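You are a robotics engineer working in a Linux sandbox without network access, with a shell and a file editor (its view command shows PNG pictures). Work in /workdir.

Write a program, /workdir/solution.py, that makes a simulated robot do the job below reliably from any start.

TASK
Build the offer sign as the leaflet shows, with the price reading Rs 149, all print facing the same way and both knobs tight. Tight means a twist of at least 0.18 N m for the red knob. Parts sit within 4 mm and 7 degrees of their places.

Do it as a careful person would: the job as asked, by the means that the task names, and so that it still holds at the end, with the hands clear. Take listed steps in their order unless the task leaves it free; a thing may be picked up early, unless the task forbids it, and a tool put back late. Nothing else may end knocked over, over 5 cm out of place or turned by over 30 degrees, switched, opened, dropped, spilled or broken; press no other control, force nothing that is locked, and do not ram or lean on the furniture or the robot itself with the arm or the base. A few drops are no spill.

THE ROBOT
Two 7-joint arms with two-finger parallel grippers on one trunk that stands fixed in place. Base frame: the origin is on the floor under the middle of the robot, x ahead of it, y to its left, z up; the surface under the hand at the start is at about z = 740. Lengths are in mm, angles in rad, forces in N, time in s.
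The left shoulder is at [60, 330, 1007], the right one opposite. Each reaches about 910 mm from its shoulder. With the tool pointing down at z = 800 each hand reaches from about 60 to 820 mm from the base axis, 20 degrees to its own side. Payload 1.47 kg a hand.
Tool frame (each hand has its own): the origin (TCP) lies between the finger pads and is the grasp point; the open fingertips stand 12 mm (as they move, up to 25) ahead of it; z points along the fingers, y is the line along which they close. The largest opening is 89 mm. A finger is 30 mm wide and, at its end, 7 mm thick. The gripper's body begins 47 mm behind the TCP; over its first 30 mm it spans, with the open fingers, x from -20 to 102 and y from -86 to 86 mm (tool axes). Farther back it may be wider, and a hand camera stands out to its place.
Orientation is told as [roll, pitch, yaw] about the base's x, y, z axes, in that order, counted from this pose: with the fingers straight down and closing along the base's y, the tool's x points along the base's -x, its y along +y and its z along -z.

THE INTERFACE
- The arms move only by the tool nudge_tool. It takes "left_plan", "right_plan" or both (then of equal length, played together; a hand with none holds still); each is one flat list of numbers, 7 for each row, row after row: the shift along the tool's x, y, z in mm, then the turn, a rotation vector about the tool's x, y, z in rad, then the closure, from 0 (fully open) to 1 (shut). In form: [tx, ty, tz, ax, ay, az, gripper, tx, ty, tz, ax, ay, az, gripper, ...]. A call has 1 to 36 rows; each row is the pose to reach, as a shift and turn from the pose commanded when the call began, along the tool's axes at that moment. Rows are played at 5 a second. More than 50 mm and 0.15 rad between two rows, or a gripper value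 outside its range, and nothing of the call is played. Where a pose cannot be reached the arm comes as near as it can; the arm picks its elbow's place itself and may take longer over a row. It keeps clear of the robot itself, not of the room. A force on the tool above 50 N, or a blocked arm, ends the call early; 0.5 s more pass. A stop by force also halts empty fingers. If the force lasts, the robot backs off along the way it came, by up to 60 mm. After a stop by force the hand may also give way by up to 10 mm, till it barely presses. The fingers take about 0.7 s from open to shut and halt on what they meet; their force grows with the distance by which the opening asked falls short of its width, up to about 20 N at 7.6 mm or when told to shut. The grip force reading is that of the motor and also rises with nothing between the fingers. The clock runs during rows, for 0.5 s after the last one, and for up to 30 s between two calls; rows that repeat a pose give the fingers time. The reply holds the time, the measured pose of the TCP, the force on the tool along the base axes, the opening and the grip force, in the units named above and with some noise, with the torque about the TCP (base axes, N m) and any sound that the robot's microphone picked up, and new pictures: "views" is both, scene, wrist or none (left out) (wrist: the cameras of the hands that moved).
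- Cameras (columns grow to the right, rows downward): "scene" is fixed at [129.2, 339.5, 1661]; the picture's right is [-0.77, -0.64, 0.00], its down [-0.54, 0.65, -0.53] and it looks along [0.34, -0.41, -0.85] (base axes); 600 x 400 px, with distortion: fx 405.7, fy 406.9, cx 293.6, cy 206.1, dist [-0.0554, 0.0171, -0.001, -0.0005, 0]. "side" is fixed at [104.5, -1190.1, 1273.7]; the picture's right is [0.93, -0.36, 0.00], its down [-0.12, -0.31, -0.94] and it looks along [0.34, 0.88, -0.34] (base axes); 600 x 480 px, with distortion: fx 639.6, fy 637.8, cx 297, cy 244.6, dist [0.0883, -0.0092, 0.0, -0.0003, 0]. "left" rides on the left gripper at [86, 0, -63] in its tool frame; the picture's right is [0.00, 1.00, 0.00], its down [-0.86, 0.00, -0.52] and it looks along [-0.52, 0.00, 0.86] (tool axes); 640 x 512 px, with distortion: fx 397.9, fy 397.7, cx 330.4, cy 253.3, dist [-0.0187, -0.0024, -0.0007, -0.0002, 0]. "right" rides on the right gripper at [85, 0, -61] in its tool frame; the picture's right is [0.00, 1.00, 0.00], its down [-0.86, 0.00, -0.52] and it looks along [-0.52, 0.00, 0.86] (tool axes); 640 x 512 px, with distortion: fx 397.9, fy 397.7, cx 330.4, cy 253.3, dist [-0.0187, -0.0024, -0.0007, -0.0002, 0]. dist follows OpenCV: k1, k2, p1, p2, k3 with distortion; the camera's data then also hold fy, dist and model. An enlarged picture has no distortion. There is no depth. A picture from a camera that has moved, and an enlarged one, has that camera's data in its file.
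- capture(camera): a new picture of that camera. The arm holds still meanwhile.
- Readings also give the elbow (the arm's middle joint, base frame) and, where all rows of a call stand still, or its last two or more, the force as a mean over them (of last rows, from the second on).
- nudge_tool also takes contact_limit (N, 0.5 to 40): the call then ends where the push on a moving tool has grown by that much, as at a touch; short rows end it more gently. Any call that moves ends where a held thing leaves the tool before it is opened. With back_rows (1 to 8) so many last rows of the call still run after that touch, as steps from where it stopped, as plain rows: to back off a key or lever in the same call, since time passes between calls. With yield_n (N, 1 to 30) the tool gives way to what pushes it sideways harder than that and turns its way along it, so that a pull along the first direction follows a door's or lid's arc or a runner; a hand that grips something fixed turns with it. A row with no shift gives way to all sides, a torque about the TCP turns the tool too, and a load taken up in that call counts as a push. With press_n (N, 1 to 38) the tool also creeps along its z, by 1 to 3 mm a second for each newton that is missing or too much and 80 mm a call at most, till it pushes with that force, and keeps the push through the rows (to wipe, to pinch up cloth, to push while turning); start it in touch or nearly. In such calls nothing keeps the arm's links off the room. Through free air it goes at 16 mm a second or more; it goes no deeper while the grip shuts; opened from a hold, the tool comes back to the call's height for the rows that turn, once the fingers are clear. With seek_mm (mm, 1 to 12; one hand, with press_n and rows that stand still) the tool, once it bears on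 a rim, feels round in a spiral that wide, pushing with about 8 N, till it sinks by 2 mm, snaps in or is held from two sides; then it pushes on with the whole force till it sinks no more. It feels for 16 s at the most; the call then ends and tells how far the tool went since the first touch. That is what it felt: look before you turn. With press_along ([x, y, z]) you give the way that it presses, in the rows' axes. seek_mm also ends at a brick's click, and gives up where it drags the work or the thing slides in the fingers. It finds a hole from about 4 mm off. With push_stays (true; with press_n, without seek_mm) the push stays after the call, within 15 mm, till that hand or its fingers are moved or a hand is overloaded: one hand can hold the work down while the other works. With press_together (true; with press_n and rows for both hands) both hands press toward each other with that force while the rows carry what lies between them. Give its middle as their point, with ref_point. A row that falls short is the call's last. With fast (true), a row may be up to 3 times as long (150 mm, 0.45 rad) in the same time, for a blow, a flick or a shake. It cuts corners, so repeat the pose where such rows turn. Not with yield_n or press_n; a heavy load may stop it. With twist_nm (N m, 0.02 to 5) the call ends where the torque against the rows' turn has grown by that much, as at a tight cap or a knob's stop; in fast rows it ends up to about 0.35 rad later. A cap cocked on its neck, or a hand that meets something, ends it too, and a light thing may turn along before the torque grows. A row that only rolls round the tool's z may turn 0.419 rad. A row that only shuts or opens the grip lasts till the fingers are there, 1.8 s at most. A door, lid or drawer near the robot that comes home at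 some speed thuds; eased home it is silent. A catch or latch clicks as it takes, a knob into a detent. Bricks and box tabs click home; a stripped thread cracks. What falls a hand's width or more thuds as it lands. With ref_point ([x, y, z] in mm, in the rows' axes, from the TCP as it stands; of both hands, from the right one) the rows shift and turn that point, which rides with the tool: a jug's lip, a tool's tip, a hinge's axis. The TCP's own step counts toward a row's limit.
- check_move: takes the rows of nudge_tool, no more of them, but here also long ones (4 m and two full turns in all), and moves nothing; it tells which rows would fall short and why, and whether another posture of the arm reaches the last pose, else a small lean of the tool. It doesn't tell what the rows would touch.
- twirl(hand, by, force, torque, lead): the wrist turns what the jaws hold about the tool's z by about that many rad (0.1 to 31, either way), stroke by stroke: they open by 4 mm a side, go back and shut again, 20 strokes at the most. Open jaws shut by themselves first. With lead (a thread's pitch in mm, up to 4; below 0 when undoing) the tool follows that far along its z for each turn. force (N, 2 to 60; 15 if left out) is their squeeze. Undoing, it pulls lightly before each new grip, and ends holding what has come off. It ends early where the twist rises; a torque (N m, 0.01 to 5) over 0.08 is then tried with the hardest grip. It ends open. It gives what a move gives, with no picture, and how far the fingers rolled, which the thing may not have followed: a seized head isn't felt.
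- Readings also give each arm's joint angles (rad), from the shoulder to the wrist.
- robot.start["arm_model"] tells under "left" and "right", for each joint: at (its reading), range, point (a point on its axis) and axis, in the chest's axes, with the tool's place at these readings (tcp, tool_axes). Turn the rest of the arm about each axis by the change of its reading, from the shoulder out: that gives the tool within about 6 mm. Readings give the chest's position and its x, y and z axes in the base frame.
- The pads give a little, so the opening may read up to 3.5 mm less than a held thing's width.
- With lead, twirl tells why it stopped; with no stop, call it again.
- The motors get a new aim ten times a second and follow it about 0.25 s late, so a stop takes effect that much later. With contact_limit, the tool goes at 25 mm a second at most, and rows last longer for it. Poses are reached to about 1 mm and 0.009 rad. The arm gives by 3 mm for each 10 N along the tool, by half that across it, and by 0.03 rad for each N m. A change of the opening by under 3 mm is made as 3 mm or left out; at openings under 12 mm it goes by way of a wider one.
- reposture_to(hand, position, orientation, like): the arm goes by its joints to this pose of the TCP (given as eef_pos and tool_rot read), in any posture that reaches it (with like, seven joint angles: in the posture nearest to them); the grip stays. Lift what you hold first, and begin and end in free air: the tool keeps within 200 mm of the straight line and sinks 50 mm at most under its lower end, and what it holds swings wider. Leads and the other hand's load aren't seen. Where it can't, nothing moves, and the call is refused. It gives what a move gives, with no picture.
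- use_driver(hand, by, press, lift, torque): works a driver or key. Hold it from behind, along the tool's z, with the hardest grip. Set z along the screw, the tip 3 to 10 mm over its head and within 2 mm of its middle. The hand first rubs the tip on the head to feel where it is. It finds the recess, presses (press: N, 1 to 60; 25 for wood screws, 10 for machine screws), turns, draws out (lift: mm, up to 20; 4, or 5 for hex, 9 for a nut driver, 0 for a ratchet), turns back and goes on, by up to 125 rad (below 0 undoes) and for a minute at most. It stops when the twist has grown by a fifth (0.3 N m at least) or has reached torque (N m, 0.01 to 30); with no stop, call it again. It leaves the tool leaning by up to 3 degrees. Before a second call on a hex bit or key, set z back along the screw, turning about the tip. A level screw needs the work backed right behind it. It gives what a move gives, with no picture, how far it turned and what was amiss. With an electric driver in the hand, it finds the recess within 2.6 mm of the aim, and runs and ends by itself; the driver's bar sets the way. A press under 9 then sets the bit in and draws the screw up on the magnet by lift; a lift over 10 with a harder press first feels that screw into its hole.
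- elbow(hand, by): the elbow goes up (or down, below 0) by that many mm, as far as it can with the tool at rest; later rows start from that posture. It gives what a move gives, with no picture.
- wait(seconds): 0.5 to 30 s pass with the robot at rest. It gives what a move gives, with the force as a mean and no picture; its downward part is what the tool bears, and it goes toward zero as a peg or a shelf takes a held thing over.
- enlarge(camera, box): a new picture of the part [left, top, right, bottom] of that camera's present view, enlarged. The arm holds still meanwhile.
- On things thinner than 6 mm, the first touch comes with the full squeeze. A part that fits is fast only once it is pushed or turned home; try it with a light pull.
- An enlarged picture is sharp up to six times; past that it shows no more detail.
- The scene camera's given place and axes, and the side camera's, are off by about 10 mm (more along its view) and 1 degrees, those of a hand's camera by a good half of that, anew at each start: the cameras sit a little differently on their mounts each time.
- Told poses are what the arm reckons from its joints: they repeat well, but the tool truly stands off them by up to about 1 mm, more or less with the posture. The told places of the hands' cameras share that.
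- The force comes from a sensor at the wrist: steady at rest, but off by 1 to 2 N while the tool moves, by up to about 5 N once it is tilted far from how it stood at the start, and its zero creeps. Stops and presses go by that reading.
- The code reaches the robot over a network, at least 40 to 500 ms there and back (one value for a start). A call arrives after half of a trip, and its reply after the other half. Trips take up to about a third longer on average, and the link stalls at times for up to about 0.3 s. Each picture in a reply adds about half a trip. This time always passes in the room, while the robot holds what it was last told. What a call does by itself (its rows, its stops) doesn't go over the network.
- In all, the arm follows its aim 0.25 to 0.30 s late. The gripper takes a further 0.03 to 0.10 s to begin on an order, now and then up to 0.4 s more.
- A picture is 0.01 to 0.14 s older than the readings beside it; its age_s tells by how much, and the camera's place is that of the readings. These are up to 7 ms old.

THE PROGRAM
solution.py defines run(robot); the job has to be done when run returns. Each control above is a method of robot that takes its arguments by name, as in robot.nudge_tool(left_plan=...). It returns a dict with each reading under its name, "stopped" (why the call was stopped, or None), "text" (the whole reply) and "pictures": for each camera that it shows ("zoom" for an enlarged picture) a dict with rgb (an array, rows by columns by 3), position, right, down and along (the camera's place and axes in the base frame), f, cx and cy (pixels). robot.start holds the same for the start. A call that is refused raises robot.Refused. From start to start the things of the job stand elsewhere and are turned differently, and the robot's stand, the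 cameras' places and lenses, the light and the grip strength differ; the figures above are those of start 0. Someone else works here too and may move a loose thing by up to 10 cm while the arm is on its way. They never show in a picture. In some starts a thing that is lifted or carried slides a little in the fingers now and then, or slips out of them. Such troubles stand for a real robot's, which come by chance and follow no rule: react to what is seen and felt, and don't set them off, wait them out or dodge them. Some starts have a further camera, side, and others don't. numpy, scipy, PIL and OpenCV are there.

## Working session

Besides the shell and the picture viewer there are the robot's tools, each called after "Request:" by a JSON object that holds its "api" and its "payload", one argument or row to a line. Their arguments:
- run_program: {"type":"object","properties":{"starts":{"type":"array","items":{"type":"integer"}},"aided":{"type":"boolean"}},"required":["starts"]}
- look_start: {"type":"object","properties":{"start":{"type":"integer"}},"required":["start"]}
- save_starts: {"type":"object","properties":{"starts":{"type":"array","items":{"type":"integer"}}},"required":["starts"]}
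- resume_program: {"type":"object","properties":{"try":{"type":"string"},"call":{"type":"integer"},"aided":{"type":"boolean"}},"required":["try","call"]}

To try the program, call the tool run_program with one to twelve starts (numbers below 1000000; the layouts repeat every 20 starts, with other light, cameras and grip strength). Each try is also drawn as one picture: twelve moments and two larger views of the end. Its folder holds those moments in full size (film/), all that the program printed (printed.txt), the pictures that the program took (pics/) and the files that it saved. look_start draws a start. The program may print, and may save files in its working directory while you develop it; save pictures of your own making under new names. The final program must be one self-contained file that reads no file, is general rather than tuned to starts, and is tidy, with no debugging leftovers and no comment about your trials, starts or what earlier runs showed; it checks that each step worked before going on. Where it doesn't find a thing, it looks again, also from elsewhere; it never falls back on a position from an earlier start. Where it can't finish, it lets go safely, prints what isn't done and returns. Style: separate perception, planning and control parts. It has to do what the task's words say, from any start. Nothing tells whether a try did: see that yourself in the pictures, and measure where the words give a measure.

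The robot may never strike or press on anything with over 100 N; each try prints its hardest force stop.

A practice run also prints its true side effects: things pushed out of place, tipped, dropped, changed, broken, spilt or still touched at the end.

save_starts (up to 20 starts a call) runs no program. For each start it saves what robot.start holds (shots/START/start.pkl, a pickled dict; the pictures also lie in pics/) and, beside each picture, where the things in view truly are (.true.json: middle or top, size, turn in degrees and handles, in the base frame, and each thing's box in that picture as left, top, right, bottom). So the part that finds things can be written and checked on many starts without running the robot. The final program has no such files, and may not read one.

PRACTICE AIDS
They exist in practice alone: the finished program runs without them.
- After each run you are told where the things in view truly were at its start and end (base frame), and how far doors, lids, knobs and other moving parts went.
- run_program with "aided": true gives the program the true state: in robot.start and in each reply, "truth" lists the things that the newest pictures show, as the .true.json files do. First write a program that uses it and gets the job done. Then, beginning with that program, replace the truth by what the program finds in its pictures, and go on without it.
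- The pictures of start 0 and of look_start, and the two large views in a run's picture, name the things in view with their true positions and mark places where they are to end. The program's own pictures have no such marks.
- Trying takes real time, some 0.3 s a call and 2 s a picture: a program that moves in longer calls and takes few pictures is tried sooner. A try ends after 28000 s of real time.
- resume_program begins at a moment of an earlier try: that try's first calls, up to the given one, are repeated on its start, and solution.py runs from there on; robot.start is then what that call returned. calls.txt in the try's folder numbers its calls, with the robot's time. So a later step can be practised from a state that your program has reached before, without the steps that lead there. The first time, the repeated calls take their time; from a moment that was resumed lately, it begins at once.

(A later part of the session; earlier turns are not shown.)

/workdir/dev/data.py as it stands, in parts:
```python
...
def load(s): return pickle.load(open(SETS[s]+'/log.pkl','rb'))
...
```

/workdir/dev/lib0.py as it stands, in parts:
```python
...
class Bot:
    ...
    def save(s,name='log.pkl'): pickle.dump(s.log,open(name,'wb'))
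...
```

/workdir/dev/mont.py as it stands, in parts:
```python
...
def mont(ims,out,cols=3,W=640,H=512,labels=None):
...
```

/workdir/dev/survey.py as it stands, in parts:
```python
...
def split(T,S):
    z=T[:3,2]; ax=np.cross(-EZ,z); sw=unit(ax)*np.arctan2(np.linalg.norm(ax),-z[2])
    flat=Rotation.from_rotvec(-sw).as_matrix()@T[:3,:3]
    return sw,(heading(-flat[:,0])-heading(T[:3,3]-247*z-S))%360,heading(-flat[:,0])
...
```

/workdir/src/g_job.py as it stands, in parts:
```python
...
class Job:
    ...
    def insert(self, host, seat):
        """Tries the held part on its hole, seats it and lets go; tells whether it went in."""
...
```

```bash
cd /workdir; grep -A40 "install poster" runs/023_start45/trace.txt | head -34 | cut -c1-190; ls runs/023_start45/pics | grep png | tail -32 | head -14 | tr '\n' ' '
```

```text
 1246 #630 p79 install poster top rail [0,0,10]
 1246 #630 p79  pick poster@[597.4, -323.3, 781.2] y-96 l4 G([0, 0, 73] a[0.0, 0.0, -1.0] w1)
 1254 #634 p80   follow poster s0.88 c1.00 [0.91 0.93 0.96 0.84] [148 148  26 185] d [-0.1  0.2  0.1] [0.3 0.1 0. ]
 1260 #637 p80   = set_fingers 0 -> 1.2 20.4N
 1263 #640 p81  insert top rail@[415.7, -34.1, 900.0] y85 l0 [0.0, 0.0, 10.0]
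 1273 #644 p82   follow foot s0.00 c0.00 [0.01] [103] d [-0.  0.  0.] [ 0.   0.  -0.1]
 1273 #644 p82   find_sign
 1288 #651 p84    follow foot s0.05 c0.23 [0.34 0.09] [123 114] d [ 0.4 -0.6 -0. ] [-0.  -0.   0.2]
 1300 #656 p85    >> nudge_tool {} heard: thud, thud, thud, thud
 1301 #658 p86    follow foot s0.50 c1.00 [0.09 0.93] [81 89] d [ 0.5 -1.5  0.1] [0.  0.  0.1]
 1306 #661 p87   follow foot s0.77 c1.00 [0.85] [103] d [0.  1.3 0.1] [ 0.  0. -0.]
 1306 #661 p87   follow top rail s0.82 c1.00 [0.87] [172] d [ 0.4 -4.3 -0. ] [0.1 0.  0.3]
 1309 #663 p87   = wrench [-4.6, 0.5, 2.6, -0.01, 0.29, 0.22] at [420.0, -33.3, 991.7] w1.2
 1312 #665 p87   = wrench [-6.5, -3.6, 14.1, 0.18, 0.52, 0.29] at [421.6, -35.0, 987.2] w1.7
 1314 #668 p88   follow foot s0.68 c1.00 [0.76] [85] d [ 0.1  0.1 -0.1] [-0.  0.  0.]
 1314 #668 p88   follow top rail s0.70 c1.00 [0.74] [148] d [ 0.3 -1.1  0. ] [-0.1 -0.   0.1]
 1317 #670 p88   = wrench [-4.1, 0.8, 2.0, -0.11, 0.35, 0.21] at [419.9, -32.8, 991.3] w1.2
 1320 #672 p88   = wrench [-5.9, -2.3, 12.3, 0.27, 0.47, 0.31] at [421.2, -33.4, 986.4] w1.7
 1323 #675 p89   follow foot s0.68 c1.00 [0.76] [85] d [ 0.   0.1 -0.1] [-0.  0. -0.]
 1323 #675 p89   follow top rail s0.63 c1.00 [0.68] [147] d [-0.  -0.3  0. ] [-0.1 -0.  -0.1]
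 1326 #677 p89   = wrench [-5.2, 0.6, 2.4, 0.07, 0.42, 0.28] at [421.7, -33.1, 991.4] w1.7
 1329 #679 p89   = wrench [-7.5, -2.9, 12.3, 0.24, 0.58, 0.29] at [424.5, -33.6, 985.8] w2.4
 1331 #682 p90   follow foot s0.70 c1.00 [0.78] [86] d [-0.2 -0.1 -0. ] [-0.  0.  0.]
 1331 #682 p90   follow top rail s0.77 c1.00 [0.81] [195] d [ 0.1 -2.3 -0. ] [-0.   0.   0.2]
 1334 #684 p90   = wrench [-5.5, 0.9, 2.9, 0.04, 0.51, 0.31] at [423.1, -33.3, 991.8] w1.7
 1337 #686 p90   = wrench [-7.2, -1.1, 11.1, 0.34, 0.59, 0.31] at [424.0, -34.6, 985.4] w1.9
 1340 #689 p91   follow foot s0.71 c1.00 [0.8] [82] d [ 0.3  0.1 -0. ] [ 0.  0. -0.]
 1340 #689 p91   follow top rail s0.76 c1.00 [0.8] [200] d [-0.1 -1.1 -0. ] [-0.   0.   0.1]
 1343 #691 p91   = wrench [-5.9, 0.0, 2.1, -0.12, 0.44, 0.3] at [425.7, -32.2, 990.6] w1.7
 1346 #693 p91   = wrench [-8.1, -2.7, 10.9, 0.23, 0.56, 0.26] at [427.2, -32.6, 984.9] w2.9
 1348 #696 p92   follow foot s0.69 c1.00 [0.78] [84] d [ 0.2 -0.2  0. ] [ 0.   0.  -0.1]
 1348 #696 p92   follow top rail s0.75 c1.00 [0.79] [194] d [-0.  -1.5 -0. ] [-0.1  0.   0.1]
 1352 #698 p92   = wrench [-5.4, 1.3, 2.6, 0.05, 0.49, 0.31] at [427.2, -33.4, 991.6] w1.7
 1354 #700 p92   = wrench [-7.5, -1.2, 10.0, 0.25, 0.62, 0.25] at [427.9, -34.8, 984.6] w2.9
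798_right.png 805_right.png 812_right.png 819_right.png 826_right.png 830_right.png 839_right.png 842_right.png 848_right.png 852_right.png 858_right.png 862_right.png 866_left.png 870_left.png 
```

```bash
cd /workdir; cat dev/mont.py; ls runs/023_start45/pics | grep png | awk -F_ '$1>=625 && $1<=662' | tr '\n' ' '; python - <<'EOF'
import sys; sys.path.insert(0,'/workdir/dev')
from mont import mont
import cv2,glob
fs=[f for f in sorted(glob.glob('/workdir/runs/023_start45/pics/*.png')) if 630<=int(f.split('/')[-1][:3])<=650]
mont([cv2.imread(f)[...,::-1] for f in fs[:4]],'/tmp/m.png',2,labels=[f[-13:] for f in fs[:4]])
EOF
```

```text
import sys,pickle,numpy as np
from PIL import Image,ImageDraw
def mont(ims,out,cols=3,W=640,H=512,labels=None):
    rows=(len(ims)+cols-1)//cols
    M=Image.new('RGB',(W*cols,H*rows))
    for i,im in enumerate(ims):
        if not isinstance(im,Image.Image): im=Image.fromarray(np.ascontiguousarray(im))
        im=im.copy(); im.thumbnail((W,H))
        if labels: ImageDraw.Draw(im).text((3,3),str(labels[i]),fill=(255,255,0))
        M.paste(im,((i%cols)*W,(i//cols)*H))
    M.save(out)
def pic(e): return list(e[2]['pictures'].values())[0]
if __name__=='__main__':
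    L=pickle.load(open(sys.argv[1],'rb')); tags=sys.argv[2].split(',')
    idx=[i for i,e in enumerate(L) if e[0] in tags]
    rot=len(sys.argv)>4
    mont([pic(L[i])['rgb'][::-1,::-1] if rot else pic(L[i])['rgb'] for i in idx],sys.argv[3],labels=idx)Traceback (most recent call last):
    fh = fp.fileno()
         ^^^^^^^^^
AttributeError: '_idat' object has no attribute 'fileno'

During handling of the above exception, another exception occurred:

Traceback (most recent call last):
  File "<stdin>", line 5, in <module>
  File "/workdir/dev/mont.py", line 11, in mont
    M.save(out)
    ~~~~~~^^^^^
ValueError: cannot write empty image
```

View /tmp/m.png

```bash
cd /workdir; cat > dev/pics.py <<'EOF'
"""pics.py run call,call,... [cols] [W]: montage of the recorded pictures taken at these call numbers (1-based as in the trace)"""
import sys,pickle,cv2; sys.path.insert(0,'/workdir/dev')
from mont import mont
start,log=pickle.load(open('/workdir/runs/%s/rec.pkl'%sys.argv[1],'rb'))
calls=[int(a) for a in sys.argv[2].split(',')]; ims=[]
for c in calls:
    while not log[c-1][2]['pictures']: c-=1
    ims.append(cv2.imdecode(list(log[c-1][2]['pictures'].values())[0]['rgb'],1))
W=int(sys.argv[4]) if len(sys.argv)>4 else 640
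mont(ims,'/tmp/m.png',int(sys.argv[3]) if len(sys.argv)>3 else 2,W,W*4//5,labels=calls)
EOF
python dev/pics.py 023_start45 634,640,644,661
```

```text
(no output)
```

View /tmp/m.png

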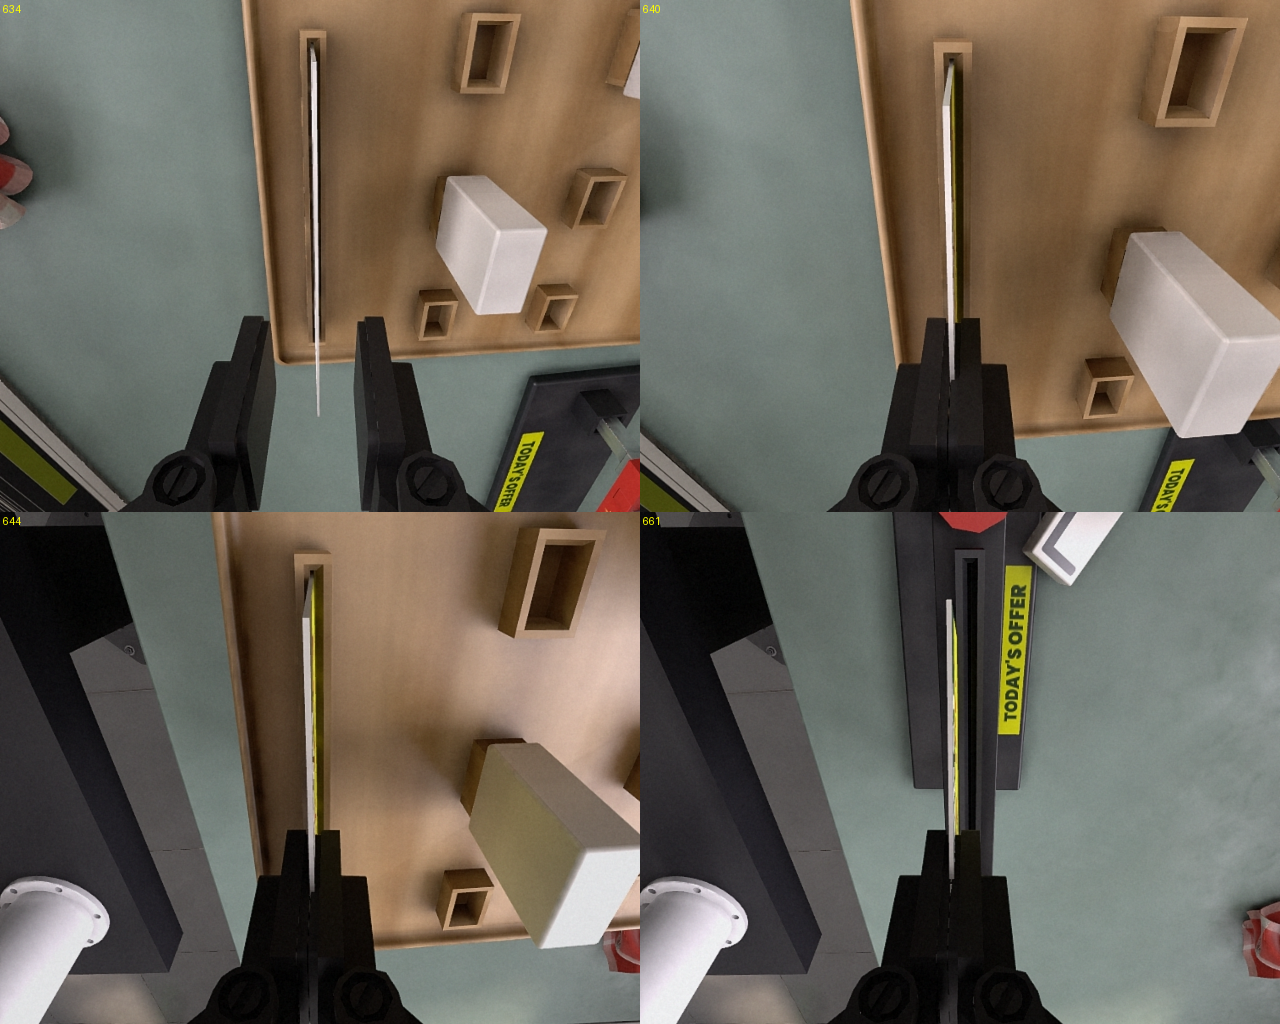

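```bash
cd /workdir; for r in runs/023_*; do cp solution.py $r/sol.py; done; grep -A60 "install poster" runs/023_start43/trace.txt | grep -v "follow foot\|park" | cut -c1-180 | head -40
```

```text
 1157 #575 p71 install poster top rail [0,0,10]
 1157 #575 p71  pick poster@[621.1, -264.9, 778.5] y-89 l1 G([0, 0, 73] a[0.0, 0.0, -1.0] w1)
 1164 #579 p72   follow poster s0.78 c1.00 [0.88 0.86 0.9  0.65] [148 147 148 265] d [ 0.1 -0.1  0.6] [ 1.1 -0.2 -0.1]
 1164 #579 p72   follow poster s0.54 c1.00 [0.56] [221] d [ 2.8 -0.7 -0. ] [ 0.   0.  -1.3]
 1171 #582 p72   = set_fingers 0 -> 0.6 23.5N
 1174 #585 p73  insert top rail@[498.6, -44.9, 900.1] y166 l0 [0.0, 0.0, 10.0]
 1182 #589 p74   follow top rail s0.87 c1.00 [0.91] [208] d [-0.   0.6  0. ] [-0.1  0.   0.4]
 1185 #591 p74   = wrench [0.5, -0.1, 0.1, 0.02, 0.07, -0.01] at [499.3, -45.5, 992.3] w0.6
 1188 #593 p74   = wrench [0.1, -0.1, 0.1, 0.01, 0.01, -0.01] at [499.1, -45.3, 981.3] w0.6
 1191 #595 p74   = set_fingers 24 -> 24.0 0.1N
 1191 #595 p74  confirm poster@[498.2, -45.5, 932.1] y167 l0
 1199 #601 p76   follow poster s0.79 c1.00 [0.75 0.91] [194 126] d [-0.2 -2.6 -3.4] [-5.1 -0.6 -0.2]
 1199 #601 p76   !! Setback the poster isn't seated
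 1199 #601 p76 recover
 1202 #603 p76  = set_fingers 89 -> 89.0 0.0N
 1204 #604 p76 install poster top rail [0,0,10]
 1204 #604 p76  pick poster@[499.2, -43.3, 928.8] y166 l5 G([0, 0, 73] a[0.0, 0.0, -1.0] w1)
 1208 #607 p77   follow poster s0.89 c1.00 [0.92 0.79 0.99] [147 125 165] d [0.2 1.8 1.2] [5.3 0.6 0.4]
 1211 #610 p78   follow poster s0.88 c1.00 [0.92 0.81 0.96] [147 125 142] d [-0.1  0.  -0.1] [-0.1 -0.  -0. ]
 1218 #613 p78   = set_fingers 0 -> 0.6 23.8N
 1221 #616 p79  insert top rail@[498.4, -45.7, 900.1] y167 l0 [0.0, 0.0, 10.0]
 1224 #619 p80   follow top rail s0.88 c1.00 [0.92] [210] d [-0.1 -0.1  0. ] [-0.1  0.   0.1]
 1227 #621 p80   = wrench [0.6, -0.2, 0.0, 0.02, 0.09, -0.01] at [498.6, -45.4, 992.2] w0.6
 1230 #623 p80   = wrench [0.1, -0.2, 0.4, 0.02, 0.01, 0.0] at [498.8, -45.2, 982.5] w0.6
 1232 #625 p80   = set_fingers 24 -> 24.0 0.1N
 1232 #625 p80  confirm poster@[498.6, -45.2, 932.2] y167 l0
 1240 #631 p82   follow poster s0.85 c1.00 [0.94 0.81] [146 127] d [-0.4 -0.7 -0.4] [ 0.1 -0.2  0. ]
```

```bash
cd /workdir; grep -A200 "install knob" runs/023_start46/trace.txt | grep -v "follow foot\|park\|unwind\|set_fing" | cut -c1-170 | head -36
```

```text
  624 #377 p79 install knob top rail [-100.0,0,16.2]
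  624 #377 p79  take_anyhow knob@[553.3, -287.3, 753.9] y-2 l1
  632 #379 p79   pick knob@[553.3, -287.3, 753.9] y-2 l1 G([0, 0, 28] a[0.0, -0.0, -1.0] w26)
  637 #382 p80    follow knob s0.87 c1.00 [0.86 0.93 0.94 0.93] [40 39 40 75] d [ 0.3 -0.1 -0.2] [-0.1 -0.2 -1. ]
  645 #388 p81    follow knob s0.84 c1.00 [0.91] [126] d [ 0.2  0.  -0.2] [-0.1  1.   0.4]
  645 #388 p81  set_down top rail@[607.0, -11.5, 900.0] y179 l0 [-100.0, 0.0, 16.2]
  655 #391 p82   follow knob s0.85 c1.00 [0.92] [126] d [ 0.1  0.  -0.3] [-0.   0.2  0.3]
  674 #402 p84   follow knob s0.83 c1.00 [0.91 0.92] [49 52] d [-0.5  0.3 -1.4] [ 0.2 -0.1 -0.5]
  674 #402 p84 install knob top rail [-100.0,0,16.2]
  674 #402 p84  take_anyhow knob@[561.1, -207.4, 754.1] y-5 l0
  674 #402 p84   pick knob@[561.1, -207.4, 754.1] y-5 l0 G([0, 0, 28] a[-0.0, -0.0, -1.0] w27)
  679 #405 p85    follow knob s0.83 c1.00 [0.87 0.77 0.86 0.93] [41 52 38 75] d [ 0.4 -0.2 -0.4] [-0.1  0.3 -0.1]
  687 #411 p86    follow knob s0.84 c1.00 [0.91] [126] d [0.7 0.1 0.1] [-0.2  0.   0.1]
  687 #411 p86  set_down top rail@[607.0, -11.5, 900.0] y179 l0 [-100.0, 0.0, 16.2]
  701 #415 p87   follow knob s0.85 c1.00 [0.92] [126] d [ 0.1  0.  -0.6] [-0.1 -0.3  0.1]
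  718 #426 p89   follow knob s0.80 c1.00 [0.89 0.87] [52 49] d [-0.3 -0.4 -0.9] [-0.2  0.1  0.2]
  718 #426 p89 install knob top rail [-100.0,0,16.2]
  718 #426 p89  take_anyhow knob@[559.7, -440.0, 747.3] y-4 l0
  718 #426 p89   pick knob@[559.7, -440.0, 747.3] y-4 l0 G([0, 0, 28] a[-0.0, -0.0, -1.0] w28)
  728 #430 p90    follow knob s0.88 c1.00 [0.91 0.92 0.94] [49 52 75] d [ 0.  -0.1 -0.3] [ 0.1  0.1 -1.2]
  736 #436 p91    follow knob s0.86 c1.00 [0.93] [128] d [-0.   0.1 -0.6] [-0.   0.2  0.2]
  736 #436 p91  set_down top rail@[607.0, -11.5, 900.0] y179 l0 [-100.0, 0.0, 16.2]
  744 #439 p92   follow knob s0.83 c1.00 [0.9] [127] d [ 0.3  0.2 -0.2] [-0.  -0.2  0.1]
  761 #450 p94   follow knob s0.82 c1.00 [0.9  0.89] [52 49] d [-1.   0.7 -1.1] [ 0.  -0.2  0. ]
  761 #450 p94 install knob top rail [-100.0,0,16.2]
  761 #450 p94  take_anyhow knob@[579.6, -99.5, 747.8] y-110 l0
  761 #450 p94   pick knob@[579.6, -99.5, 747.8] y-110 l0 G([0, 0, 28] a[0.0, 0.0, -1.0] w26)
  770 #454 p95    follow knob s0.87 c1.00 [0.9  0.86 0.98] [52 49 73] d [-0.1  0.2 -0.4] [ 0.1  0.2 -0.1]
  778 #460 p96    follow knob s0.86 c1.00 [0.93] [127] d [ 0.4  0.1 -0.4] [ 0.  -0.   0.1]
  778 #460 p96  set_down top rail@[607.0, -11.5, 900.0] y179 l0 [-100.0, 0.0, 16.2]
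  788 #463 p97   follow knob s0.81 c1.00 [0.88] [126] d [ 0.1  0.  -0.2] [ 0.1 -0.   0.1]
  804 #474 p99   follow knob s0.82 c1.00 [0.89 0.91] [52 49] d [ 0.1 -0.7 -0.7] [-0.2  0.1  0. ]
  804 #474 p99 install knob top rail [-100.0,0,16.2]
  804 #474 p99  take_anyhow knob@[559.8, -439.5, 747.4] y-5 l0
  804 #474 p99   pick knob@[559.8, -439.5, 747.4] y-5 l0 G([0, 0, 28] a[-0.0, -0.0, -1.0] w28)
  814 #478 p100    follow knob s0.87 c1.00 [0.9  0.89 0.95] [52 49 75] d [ 0.1  0.1 -0.1] [ 0.1 -0.2  0.2]
```

```bash
cd /workdir; head -30 runs/023_start46/trace.txt | grep -v "park\|unwind" | cut -c1-420 | head -20; python - <<'EOF'
from PIL import Image
a=Image.open('/workdir/runs/023_start46/film/00_0s.png'); b=Image.open('/workdir/runs/023_start47/film/00_0s.png')
import glob
c=Image.open(sorted(glob.glob('/workdir/runs/023_start46/film/*'))[3]); d=Image.open(sorted(glob.glob('/workdir/runs/023_start47/film/*'))[-1])
M=Image.new('RGB',(1200,800)); M.paste(a,(0,0)); M.paste(c,(600,0)); M.paste(b,(0,400)); M.paste(d,(600,400)); M.save('/tmp/m.png')
EOF
```

```text
    0 #0 p0 survey
    1 #1 p0  >> elbow {'hand': 'left', 'by': 150} left hand out of reach, approached as far as the arm can: row 1
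    2 #2 p0  >> elbow {'hand': 'right', 'by': 150} right hand out of reach, approached as far as the arm can: row 1
   64 #35 p9  calibrate 5 [673.43, -15.15, 740.0] jaws 1.00 [ 0.1  0.2 -0.1] [ 6.3 -1.2 -6.4 -9.9 10.3  4.2]
   90 #47 p12  calibrate 5 [673.13, -15.05, 740.0] jaws 1.00 [-0.1 -0.   0. ] [-2.1  1.2 -6.6  2.9 -4.8  5.8]
   90 #47 p12  = take_stock price rail@[659.3, 383.1, 762.6] y8 l1 s0.87 | top rail@[522.6, 188.7, 758.1] y103 l32 s0.79 | poster@[758.8, -267.0, 779.8] y-95 l1 s0.81 | block@[614.3, -256.0, 781.0] y84 l0 s0.88 | block@[622.2, -181.3, 780.9] y84 l1 s0.83 | block@[696.3, -189.3, 780.6] y83 l0 s0.79 | block@[607.1, -327.9, 781.1] y84 l0 s0.71 | block@[690.2, -259.7, 781.9] y84 l2 s0.70 | block@[746.1, -424.6, 751.9] y-
   90 #47 p12 draw_foot_near
   90 #47 p12  plan_drag ('left', 'G([100, 0, 41] a[0.0, 0.0, -1.0] w23)', '[673.13, -15.05, 740.0]', 175, '[603.18, -14.65, 740.0]', -179, 11)
  114 #50 p13  follow foot s0.76 c1.00 [0.82] [128] d [-0.7  0.2  0.2] [ 0.  -0.   0.1]
  119 #53 p13  = set_fingers 0 -> 22.9 27.8N
  124 #55 p13  = set_fingers 45 -> 44.7 0.1N
  126 #56 p13  find_sign
  139 #63 p15   follow foot s0.84 c1.00 [0.94 0.79] [234 249] d [-14.3   1.4   0.1] [-0.1  0.  -0.9]
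  139 #63 p15  plan_drag ('left', 'G([100, 0, 41] a[0.0, 0.0, -1.0] w23)', '[619.58, -13.11, 740.0]', 179, '[599.59, -12.87, 740.0]', 179, 6)
  146 #67 p16  follow foot s0.77 c1.00 [0.82] [129] d [-0.5  0.3  0.1] [ 0. -0. -0.]
  152 #70 p16  = set_fingers 0 -> 22.9 27.7N
  155 #72 p16  = set_fingers 45 -> 44.7 0.0N
  156 #73 p16  find_sign
  170 #80 p18   follow foot s0.83 c1.00 [0.94 0.77] [234 249] d [-1.5 -0.4  0.1] [-0.1  0.   0.1]
  170 #80 p18  plan_drag ('left', 'G([100, 0, 41] a[0.0, 0.0, -1.0] w23)', '[606.66, -11.04, 740.0]', 179, '[606.66, -11.04, 740.0]', 179, 4)
```

View /tmp/m.png

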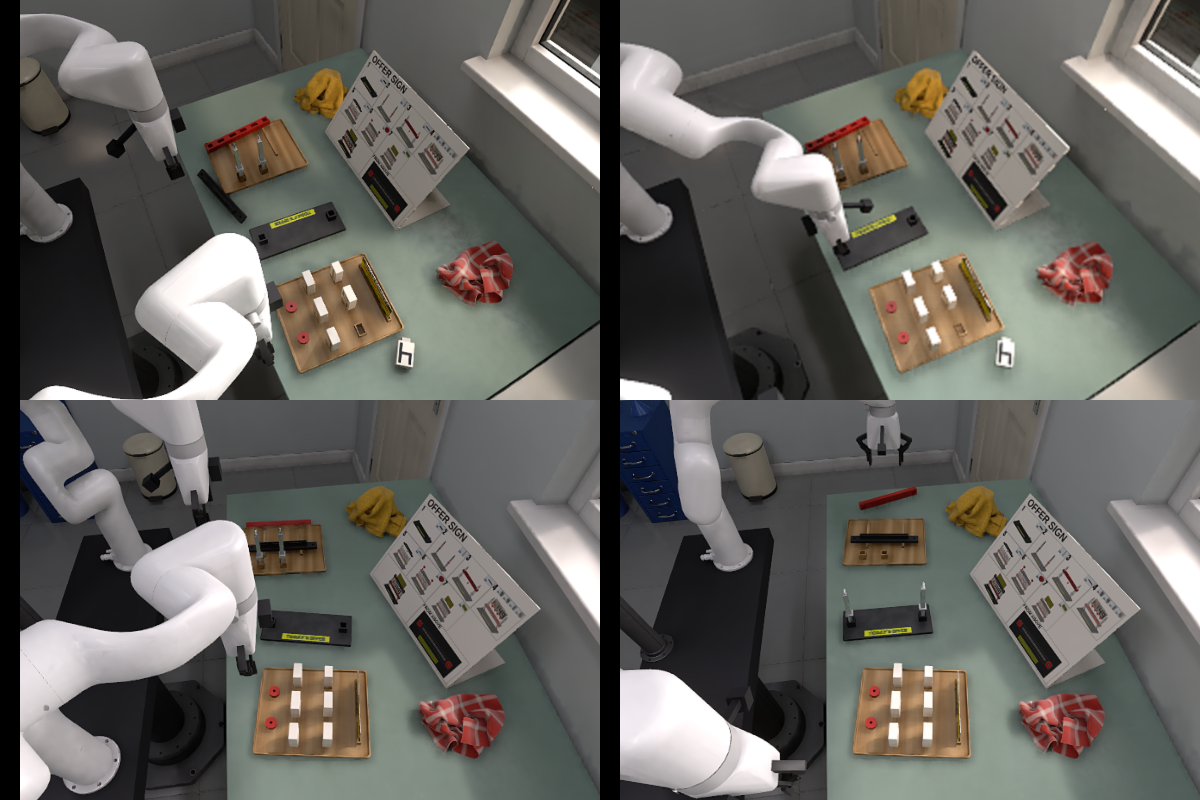

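```bash
cd /workdir; grep -A200 "install price rail" runs/023_start47/trace.txt | grep -v "follow foot\|park\|unwind\|recover" | cut -c1-175 | head -48
```

```text
  217 #115 p25 install price rail foot [0,0,66.6]
  217 #115 p25  read price rail@[549.7, 414.5, 754.5] y176 l37
  217 #115 p25   = study price rail@[549.7, 414.5, 754.5] y176 l37 [None, '']
  217 #115 p25  take_anyhow price rail@[549.7, 414.5, 754.5] y176 l37
  217 #115 p25   pick price rail@[549.7, 414.5, 754.5] y176 l37 G([0, 8, 18] a[0.0, -0.6, -0.8] w31)
  222 #118 p26    follow price rail s0.91 c1.00 [0.95 0.88 0.89 0.93] [259 193 134 214] d [-0.4  0.4  0. ] [ 0.7 -0.1  0.1]
  227 #120 p26    >> nudge_tool {'contact_limit': 6} stopped in row 3 (left hand): the force on the tool changed by as much as was asked; the commanded pose now lies on the ro
  229 #121 p26     >> nudge_tool {} stopped in row 1 (left hand): the held thing left the tool; the commanded pose is now the measured one
  229 #121 p26    = set_fingers 0 -> 20.0 27.6N
  232 #124 p27    follow price rail s0.37 c1.00 [0.39] [204] d [-2.9  0.2  1.6] [-0.5  2.1  0. ]
  232 #124 p27  set_down foot@[540.4, -1.6, 757.0] y-2 l0 [0.0, 0.0, 66.6]
  239 #127 p28   follow price rail s0.39 c1.00 [0.42] [175] d [-4.2  0.2  9.4] [ -0.  -16.1   1.2]
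  244 #130 p28   = set_fingers 49 -> 48.8 0.1N
  261 #139 p30   follow price rail s0.51 c1.00 [0.43 0.61] [259 259] d [ -4.8  -3.1 -10.3] [-8.4  0.6 -5.2]
  261 #139 p30   follow price rail s0.45 c1.00 [0.47] [259] d [ 0.3 -3.1  0.1] [ 0.3 -0.  -5.1]
  261 #139 p30 install price rail foot [0,0,66.6]
  261 #139 p30  pick price rail@[584.8, 502.9, 755.9] y170 l8 G([25, 0, 30] a[0.0, 0.0, -1.0] w26)
  266 #142 p31   follow price rail s0.49 c1.00 [0.42 0.63 0.44] [259 259 189] d [ 0.  -0.3 -0.9] [ 0.  -0.2 -0. ]
  266 #142 p31   follow price rail s0.43 c1.00 [0.45] [189] d [-1.   0.8 -0.2] [0.  0.2 0. ]
  266 #142 p31   lose price rail@[584.8, 502.9, 755.9] y170 l8
  266 #142 p31    search [584.8, 502.94, 755.93]
  280 #149 p33     = take_stock top rail@[552.7, 288.5, 767.9] y176 l0 s0.86 | poster@[680.7, -287.5, 778.9] y-99 l1 s0.82 | block@[623.7, -205.0, 780.8] y78 l0 s0.87 | block@
  280 #149 p33   !! Setback the price rail has moved
  285 #151 p33  = set_fingers 89 -> 88.8 0.1N
  286 #152 p33 install price rail foot [0,0,66.6]
  286 #152 p33  read price rail@[585.7, 506.9, 752.6] y170 l90
  286 #152 p33   = study price rail@[585.7, 506.9, 752.6] y170 l90 [None, '']
  286 #152 p33  take_anyhow price rail@[585.7, 506.9, 752.6] y170 l90
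  286 #152 p33   pick price rail@[585.7, 506.9, 752.6] y170 l90 G([0, 15, 8] a[0.0, -1.0, 0.0] w16)
  293 #156 p34    follow price rail s0.92 c1.00 [0.87 0.96 0.99] [197 167 151] d [ 0.1  0.5 -0.1] [-0.   0.   0.1]
  299 #159 p34    = set_fingers 0 -> 15.9 27.6N
  301 #162 p35    follow price rail s0.86 c1.00 [1.] [63] d [-0.   0.2 -0.1] [ 0.1  0.1 -0. ]
  301 #162 p35  set_down foot@[540.4, -1.6, 757.0] y-2 l0 [0.0, 0.0, 66.6]
  309 #165 p36   follow price rail s0.86 c1.00 [1.] [63] d [-0.   0.1 -0.3] [ 0.1 -0.2  0. ]
  313 #168 p36   = set_fingers 34 -> 34.0 0.0N
  331 #177 p38   follow price rail s0.41 c1.00 [0.24 0.6 ] [259 259] d [  1.4 -13.6   9. ] [-9.9  0.3 -1.6]
  331 #177 p38   follow price rail s0.19 c0.57 [0.34] [259] d [ 0.2 -0.1  0. ] [ 0.1 -0.  -0.2]
  331 #177 p38   lose price rail@[581.3, 516.1, 763.6] y168 l34
  331 #177 p38    search [581.35, 516.09, 763.64]
  343 #184 p40     = take_stock top rail@[552.7, 288.5, 767.9] y176 l0 s0.86 | poster@[680.7, -287.5, 778.9] y-99 l1 s0.82 | block@[623.7, -205.0, 780.8] y78 l0 s0.87 | block@
  343 #184 p40 install price rail foot [0,0,66.6]
  343 #184 p40  read price rail@[582.6, 521.6, 752.7] y169 l89
  343 #184 p40   = study price rail@[582.6, 521.6, 752.7] y169 l89 [None, '']
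  343 #184 p40  take_anyhow price rail@[582.6, 521.6, 752.7] y169 l89
  343 #184 p40   pick price rail@[582.6, 521.6, 752.7] y169 l89 G([0, 15, 8] a[0.0, -1.0, -0.0] w16)
  351 #188 p41    follow price rail s0.91 c1.00 [0.86 0.95 1.  ] [197 167 149] d [ 0.1  0.5 -0.1] [ 0. -0.  0.]
  357 #191 p41    = set_fingers 0 -> 15.9 28.1N
  359 #194 p42    follow price rail s0.86 c1.00 [1.] [63] d [ 0.   0.1 -0.2] [ 0. -0.  0.]
```

```bash
cd /workdir; cat > /tmp/t.py <<'EOF'
import sys,pickle,cv2,numpy as np; sys.path.insert(0,'/workdir/dev')
from mont import mont
def pic(run,c):
    start,log=pickle.load(open('/workdir/runs/%s/rec.pkl'%run,'rb'))
    while not log[c-1][2]['pictures']: c-=1
    p=list(log[c-1][2]['pictures'].values())[0]; print(run,c,np.round(p['position']),np.round(p['along'],2))
    return cv2.imdecode(p['rgb'],1)
ims=[cv2.resize(pic(r,c)[10:138,240:400],None,fx=4,fy=4,interpolation=cv2.INTER_CUBIC) for r,c in (('023_start45',634),('023_start45',644),('023_start43',579),('023_start43',585))]
mont(ims,'/tmp/m.png',2)
EOF
python /tmp/t.py
```

```text
023_start45 634 [ 600. -410.  936.] [-0.01  0.53 -0.85]
023_start45 644 [ 422.   53. 1062.] [-0.05 -0.52 -0.85]
023_start43 579 [ 626. -178.  934.] [-0.02 -0.52 -0.86]
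023_start43 585 [ 622. -178.  913.] [-0.   -0.52 -0.86]
```

View /tmp/m.png

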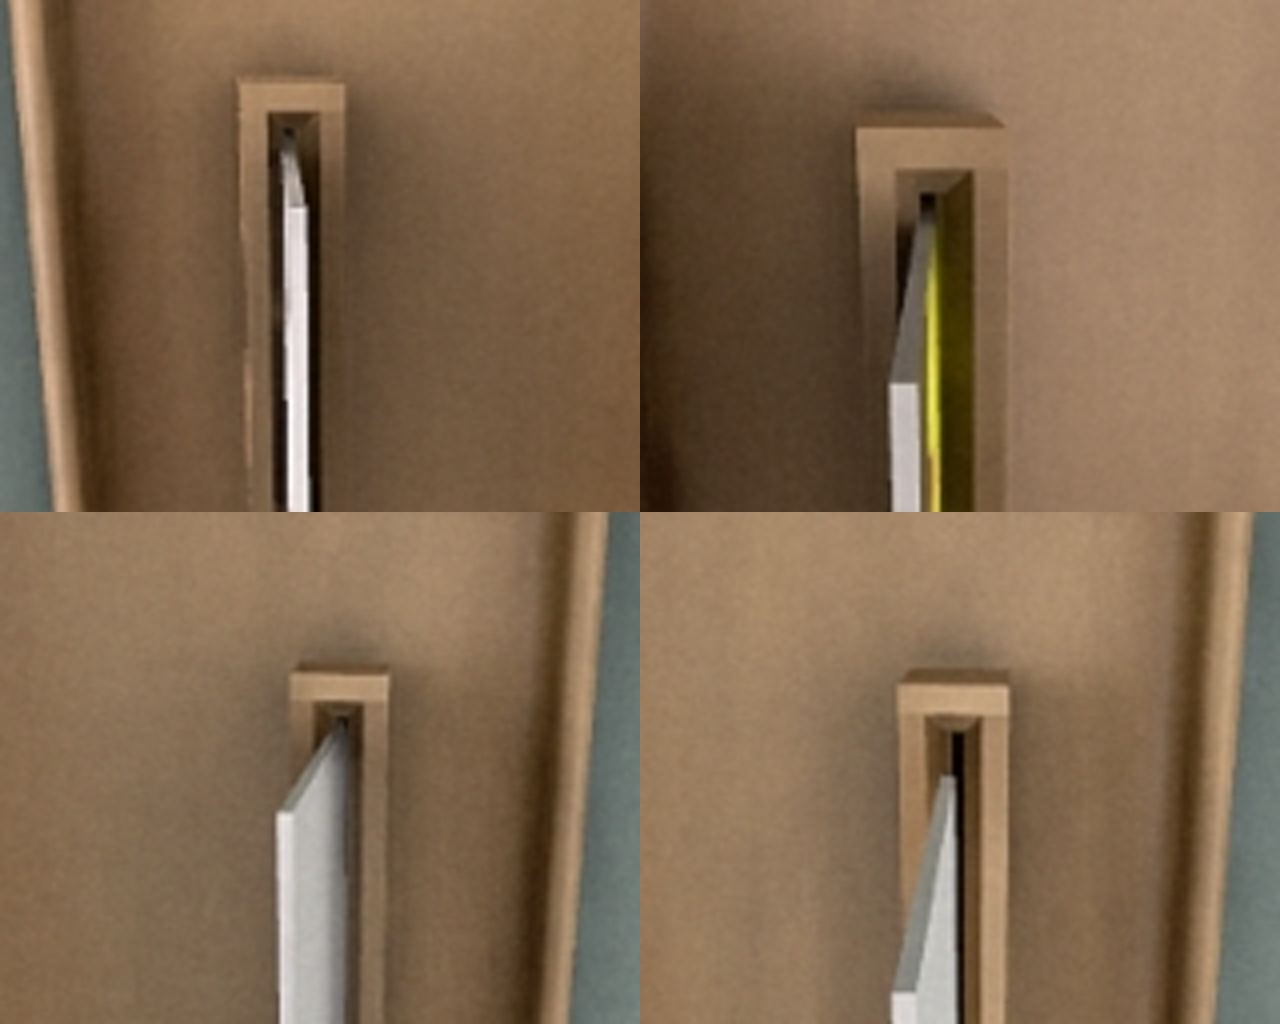

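```bash
cd /workdir; cat > dev/calls.py <<'EOF'
"""calls.py run from to: the readings of recorded calls"""
import sys,pickle,numpy as np
start,log=pickle.load(open('/workdir/runs/%s/rec.pkl'%sys.argv[1],'rb'))
for c in range(int(sys.argv[2]),int(sys.argv[3])+1):
    n,k,q=log[c-1]; h=k.get('hand') or k.get('camera') or next((a[:-5] for a in k if 'plan' in a),None) or h
    if n!='capture' and h+'_eef_pos' in q: print(c,n[:5],h[0],q[h+'_eef_pos'],q[h+'_wrist_force'],q[h+'_wrist_torque'],q[h+'_gripper_width'],(q.get('stopped') or '')[:40])
EOF
python dev/calls.py 023_start45 632 646; python dev/calls.py 023_start43 578 585
```

```text
632 nudge r [605.1, -324.0, 873.8] [-0.4, 0.9, 1.1] [-0.14, -0.09, 0.0] 24.0 
633 wait r [605.0, -323.7, 873.8] [-0.4, 1.0, 1.2] [-0.15, -0.1, 0.0] 24.0 
635 nudge r [605.0, -323.7, 873.7] [-0.4, 0.8, 1.2] [-0.12, -0.1, 0.0] 24.0 
636 nudge r [600.3, -324.0, 819.1] [-0.2, 0.6, 1.1] [-0.08, -0.07, 0.01] 24.0 
637 nudge r [600.2, -324.2, 818.5] [-0.2, 0.0, 0.7] [-0.09, -0.22, 0.02] 1.2 
638 nudge r [600.5, -324.1, 852.6] [-0.1, 0.8, -1.4] [-0.14, -0.31, 0.01] 1.2 
639 wait r [600.5, -324.1, 852.4] [-0.1, 0.8, -1.4] [-0.13, -0.32, 0.01] 1.2 
641 nudge r [500.7, -166.6, 1034.2] [0.2, 0.7, -1.1] [0.15, 0.01, 0.01] 1.2 
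642 nudge r [415.3, -34.4, 999.7] [0.0, 0.5, -1.3] [-0.07, 0.25, -0.01] 1.2 
643 wait r [415.4, -34.2, 999.6] [-0.2, 0.6, -1.3] [-0.09, 0.22, 0.01] 1.2 
645 nudge r [325.1, -2.3, 1025.4] [-0.1, 0.6, -1.5] [-0.35, 0.04, 0.01] 1.2 
646 wait r [325.1, -2.3, 1025.3] [-0.1, 0.5, -1.6] [-0.34, 0.03, 0.01] 1.2 Traceback (most recent call last):
  File "/workdir/dev/calls.py", line 5, in <module>
    n,k,q=log[c-1]; h=k.get('hand') or k.get('camera') or next((a[:-5] for a in k if 'plan' in a),None) or h
                                                                                                           ^
NameError: name 'h' is not defined
```

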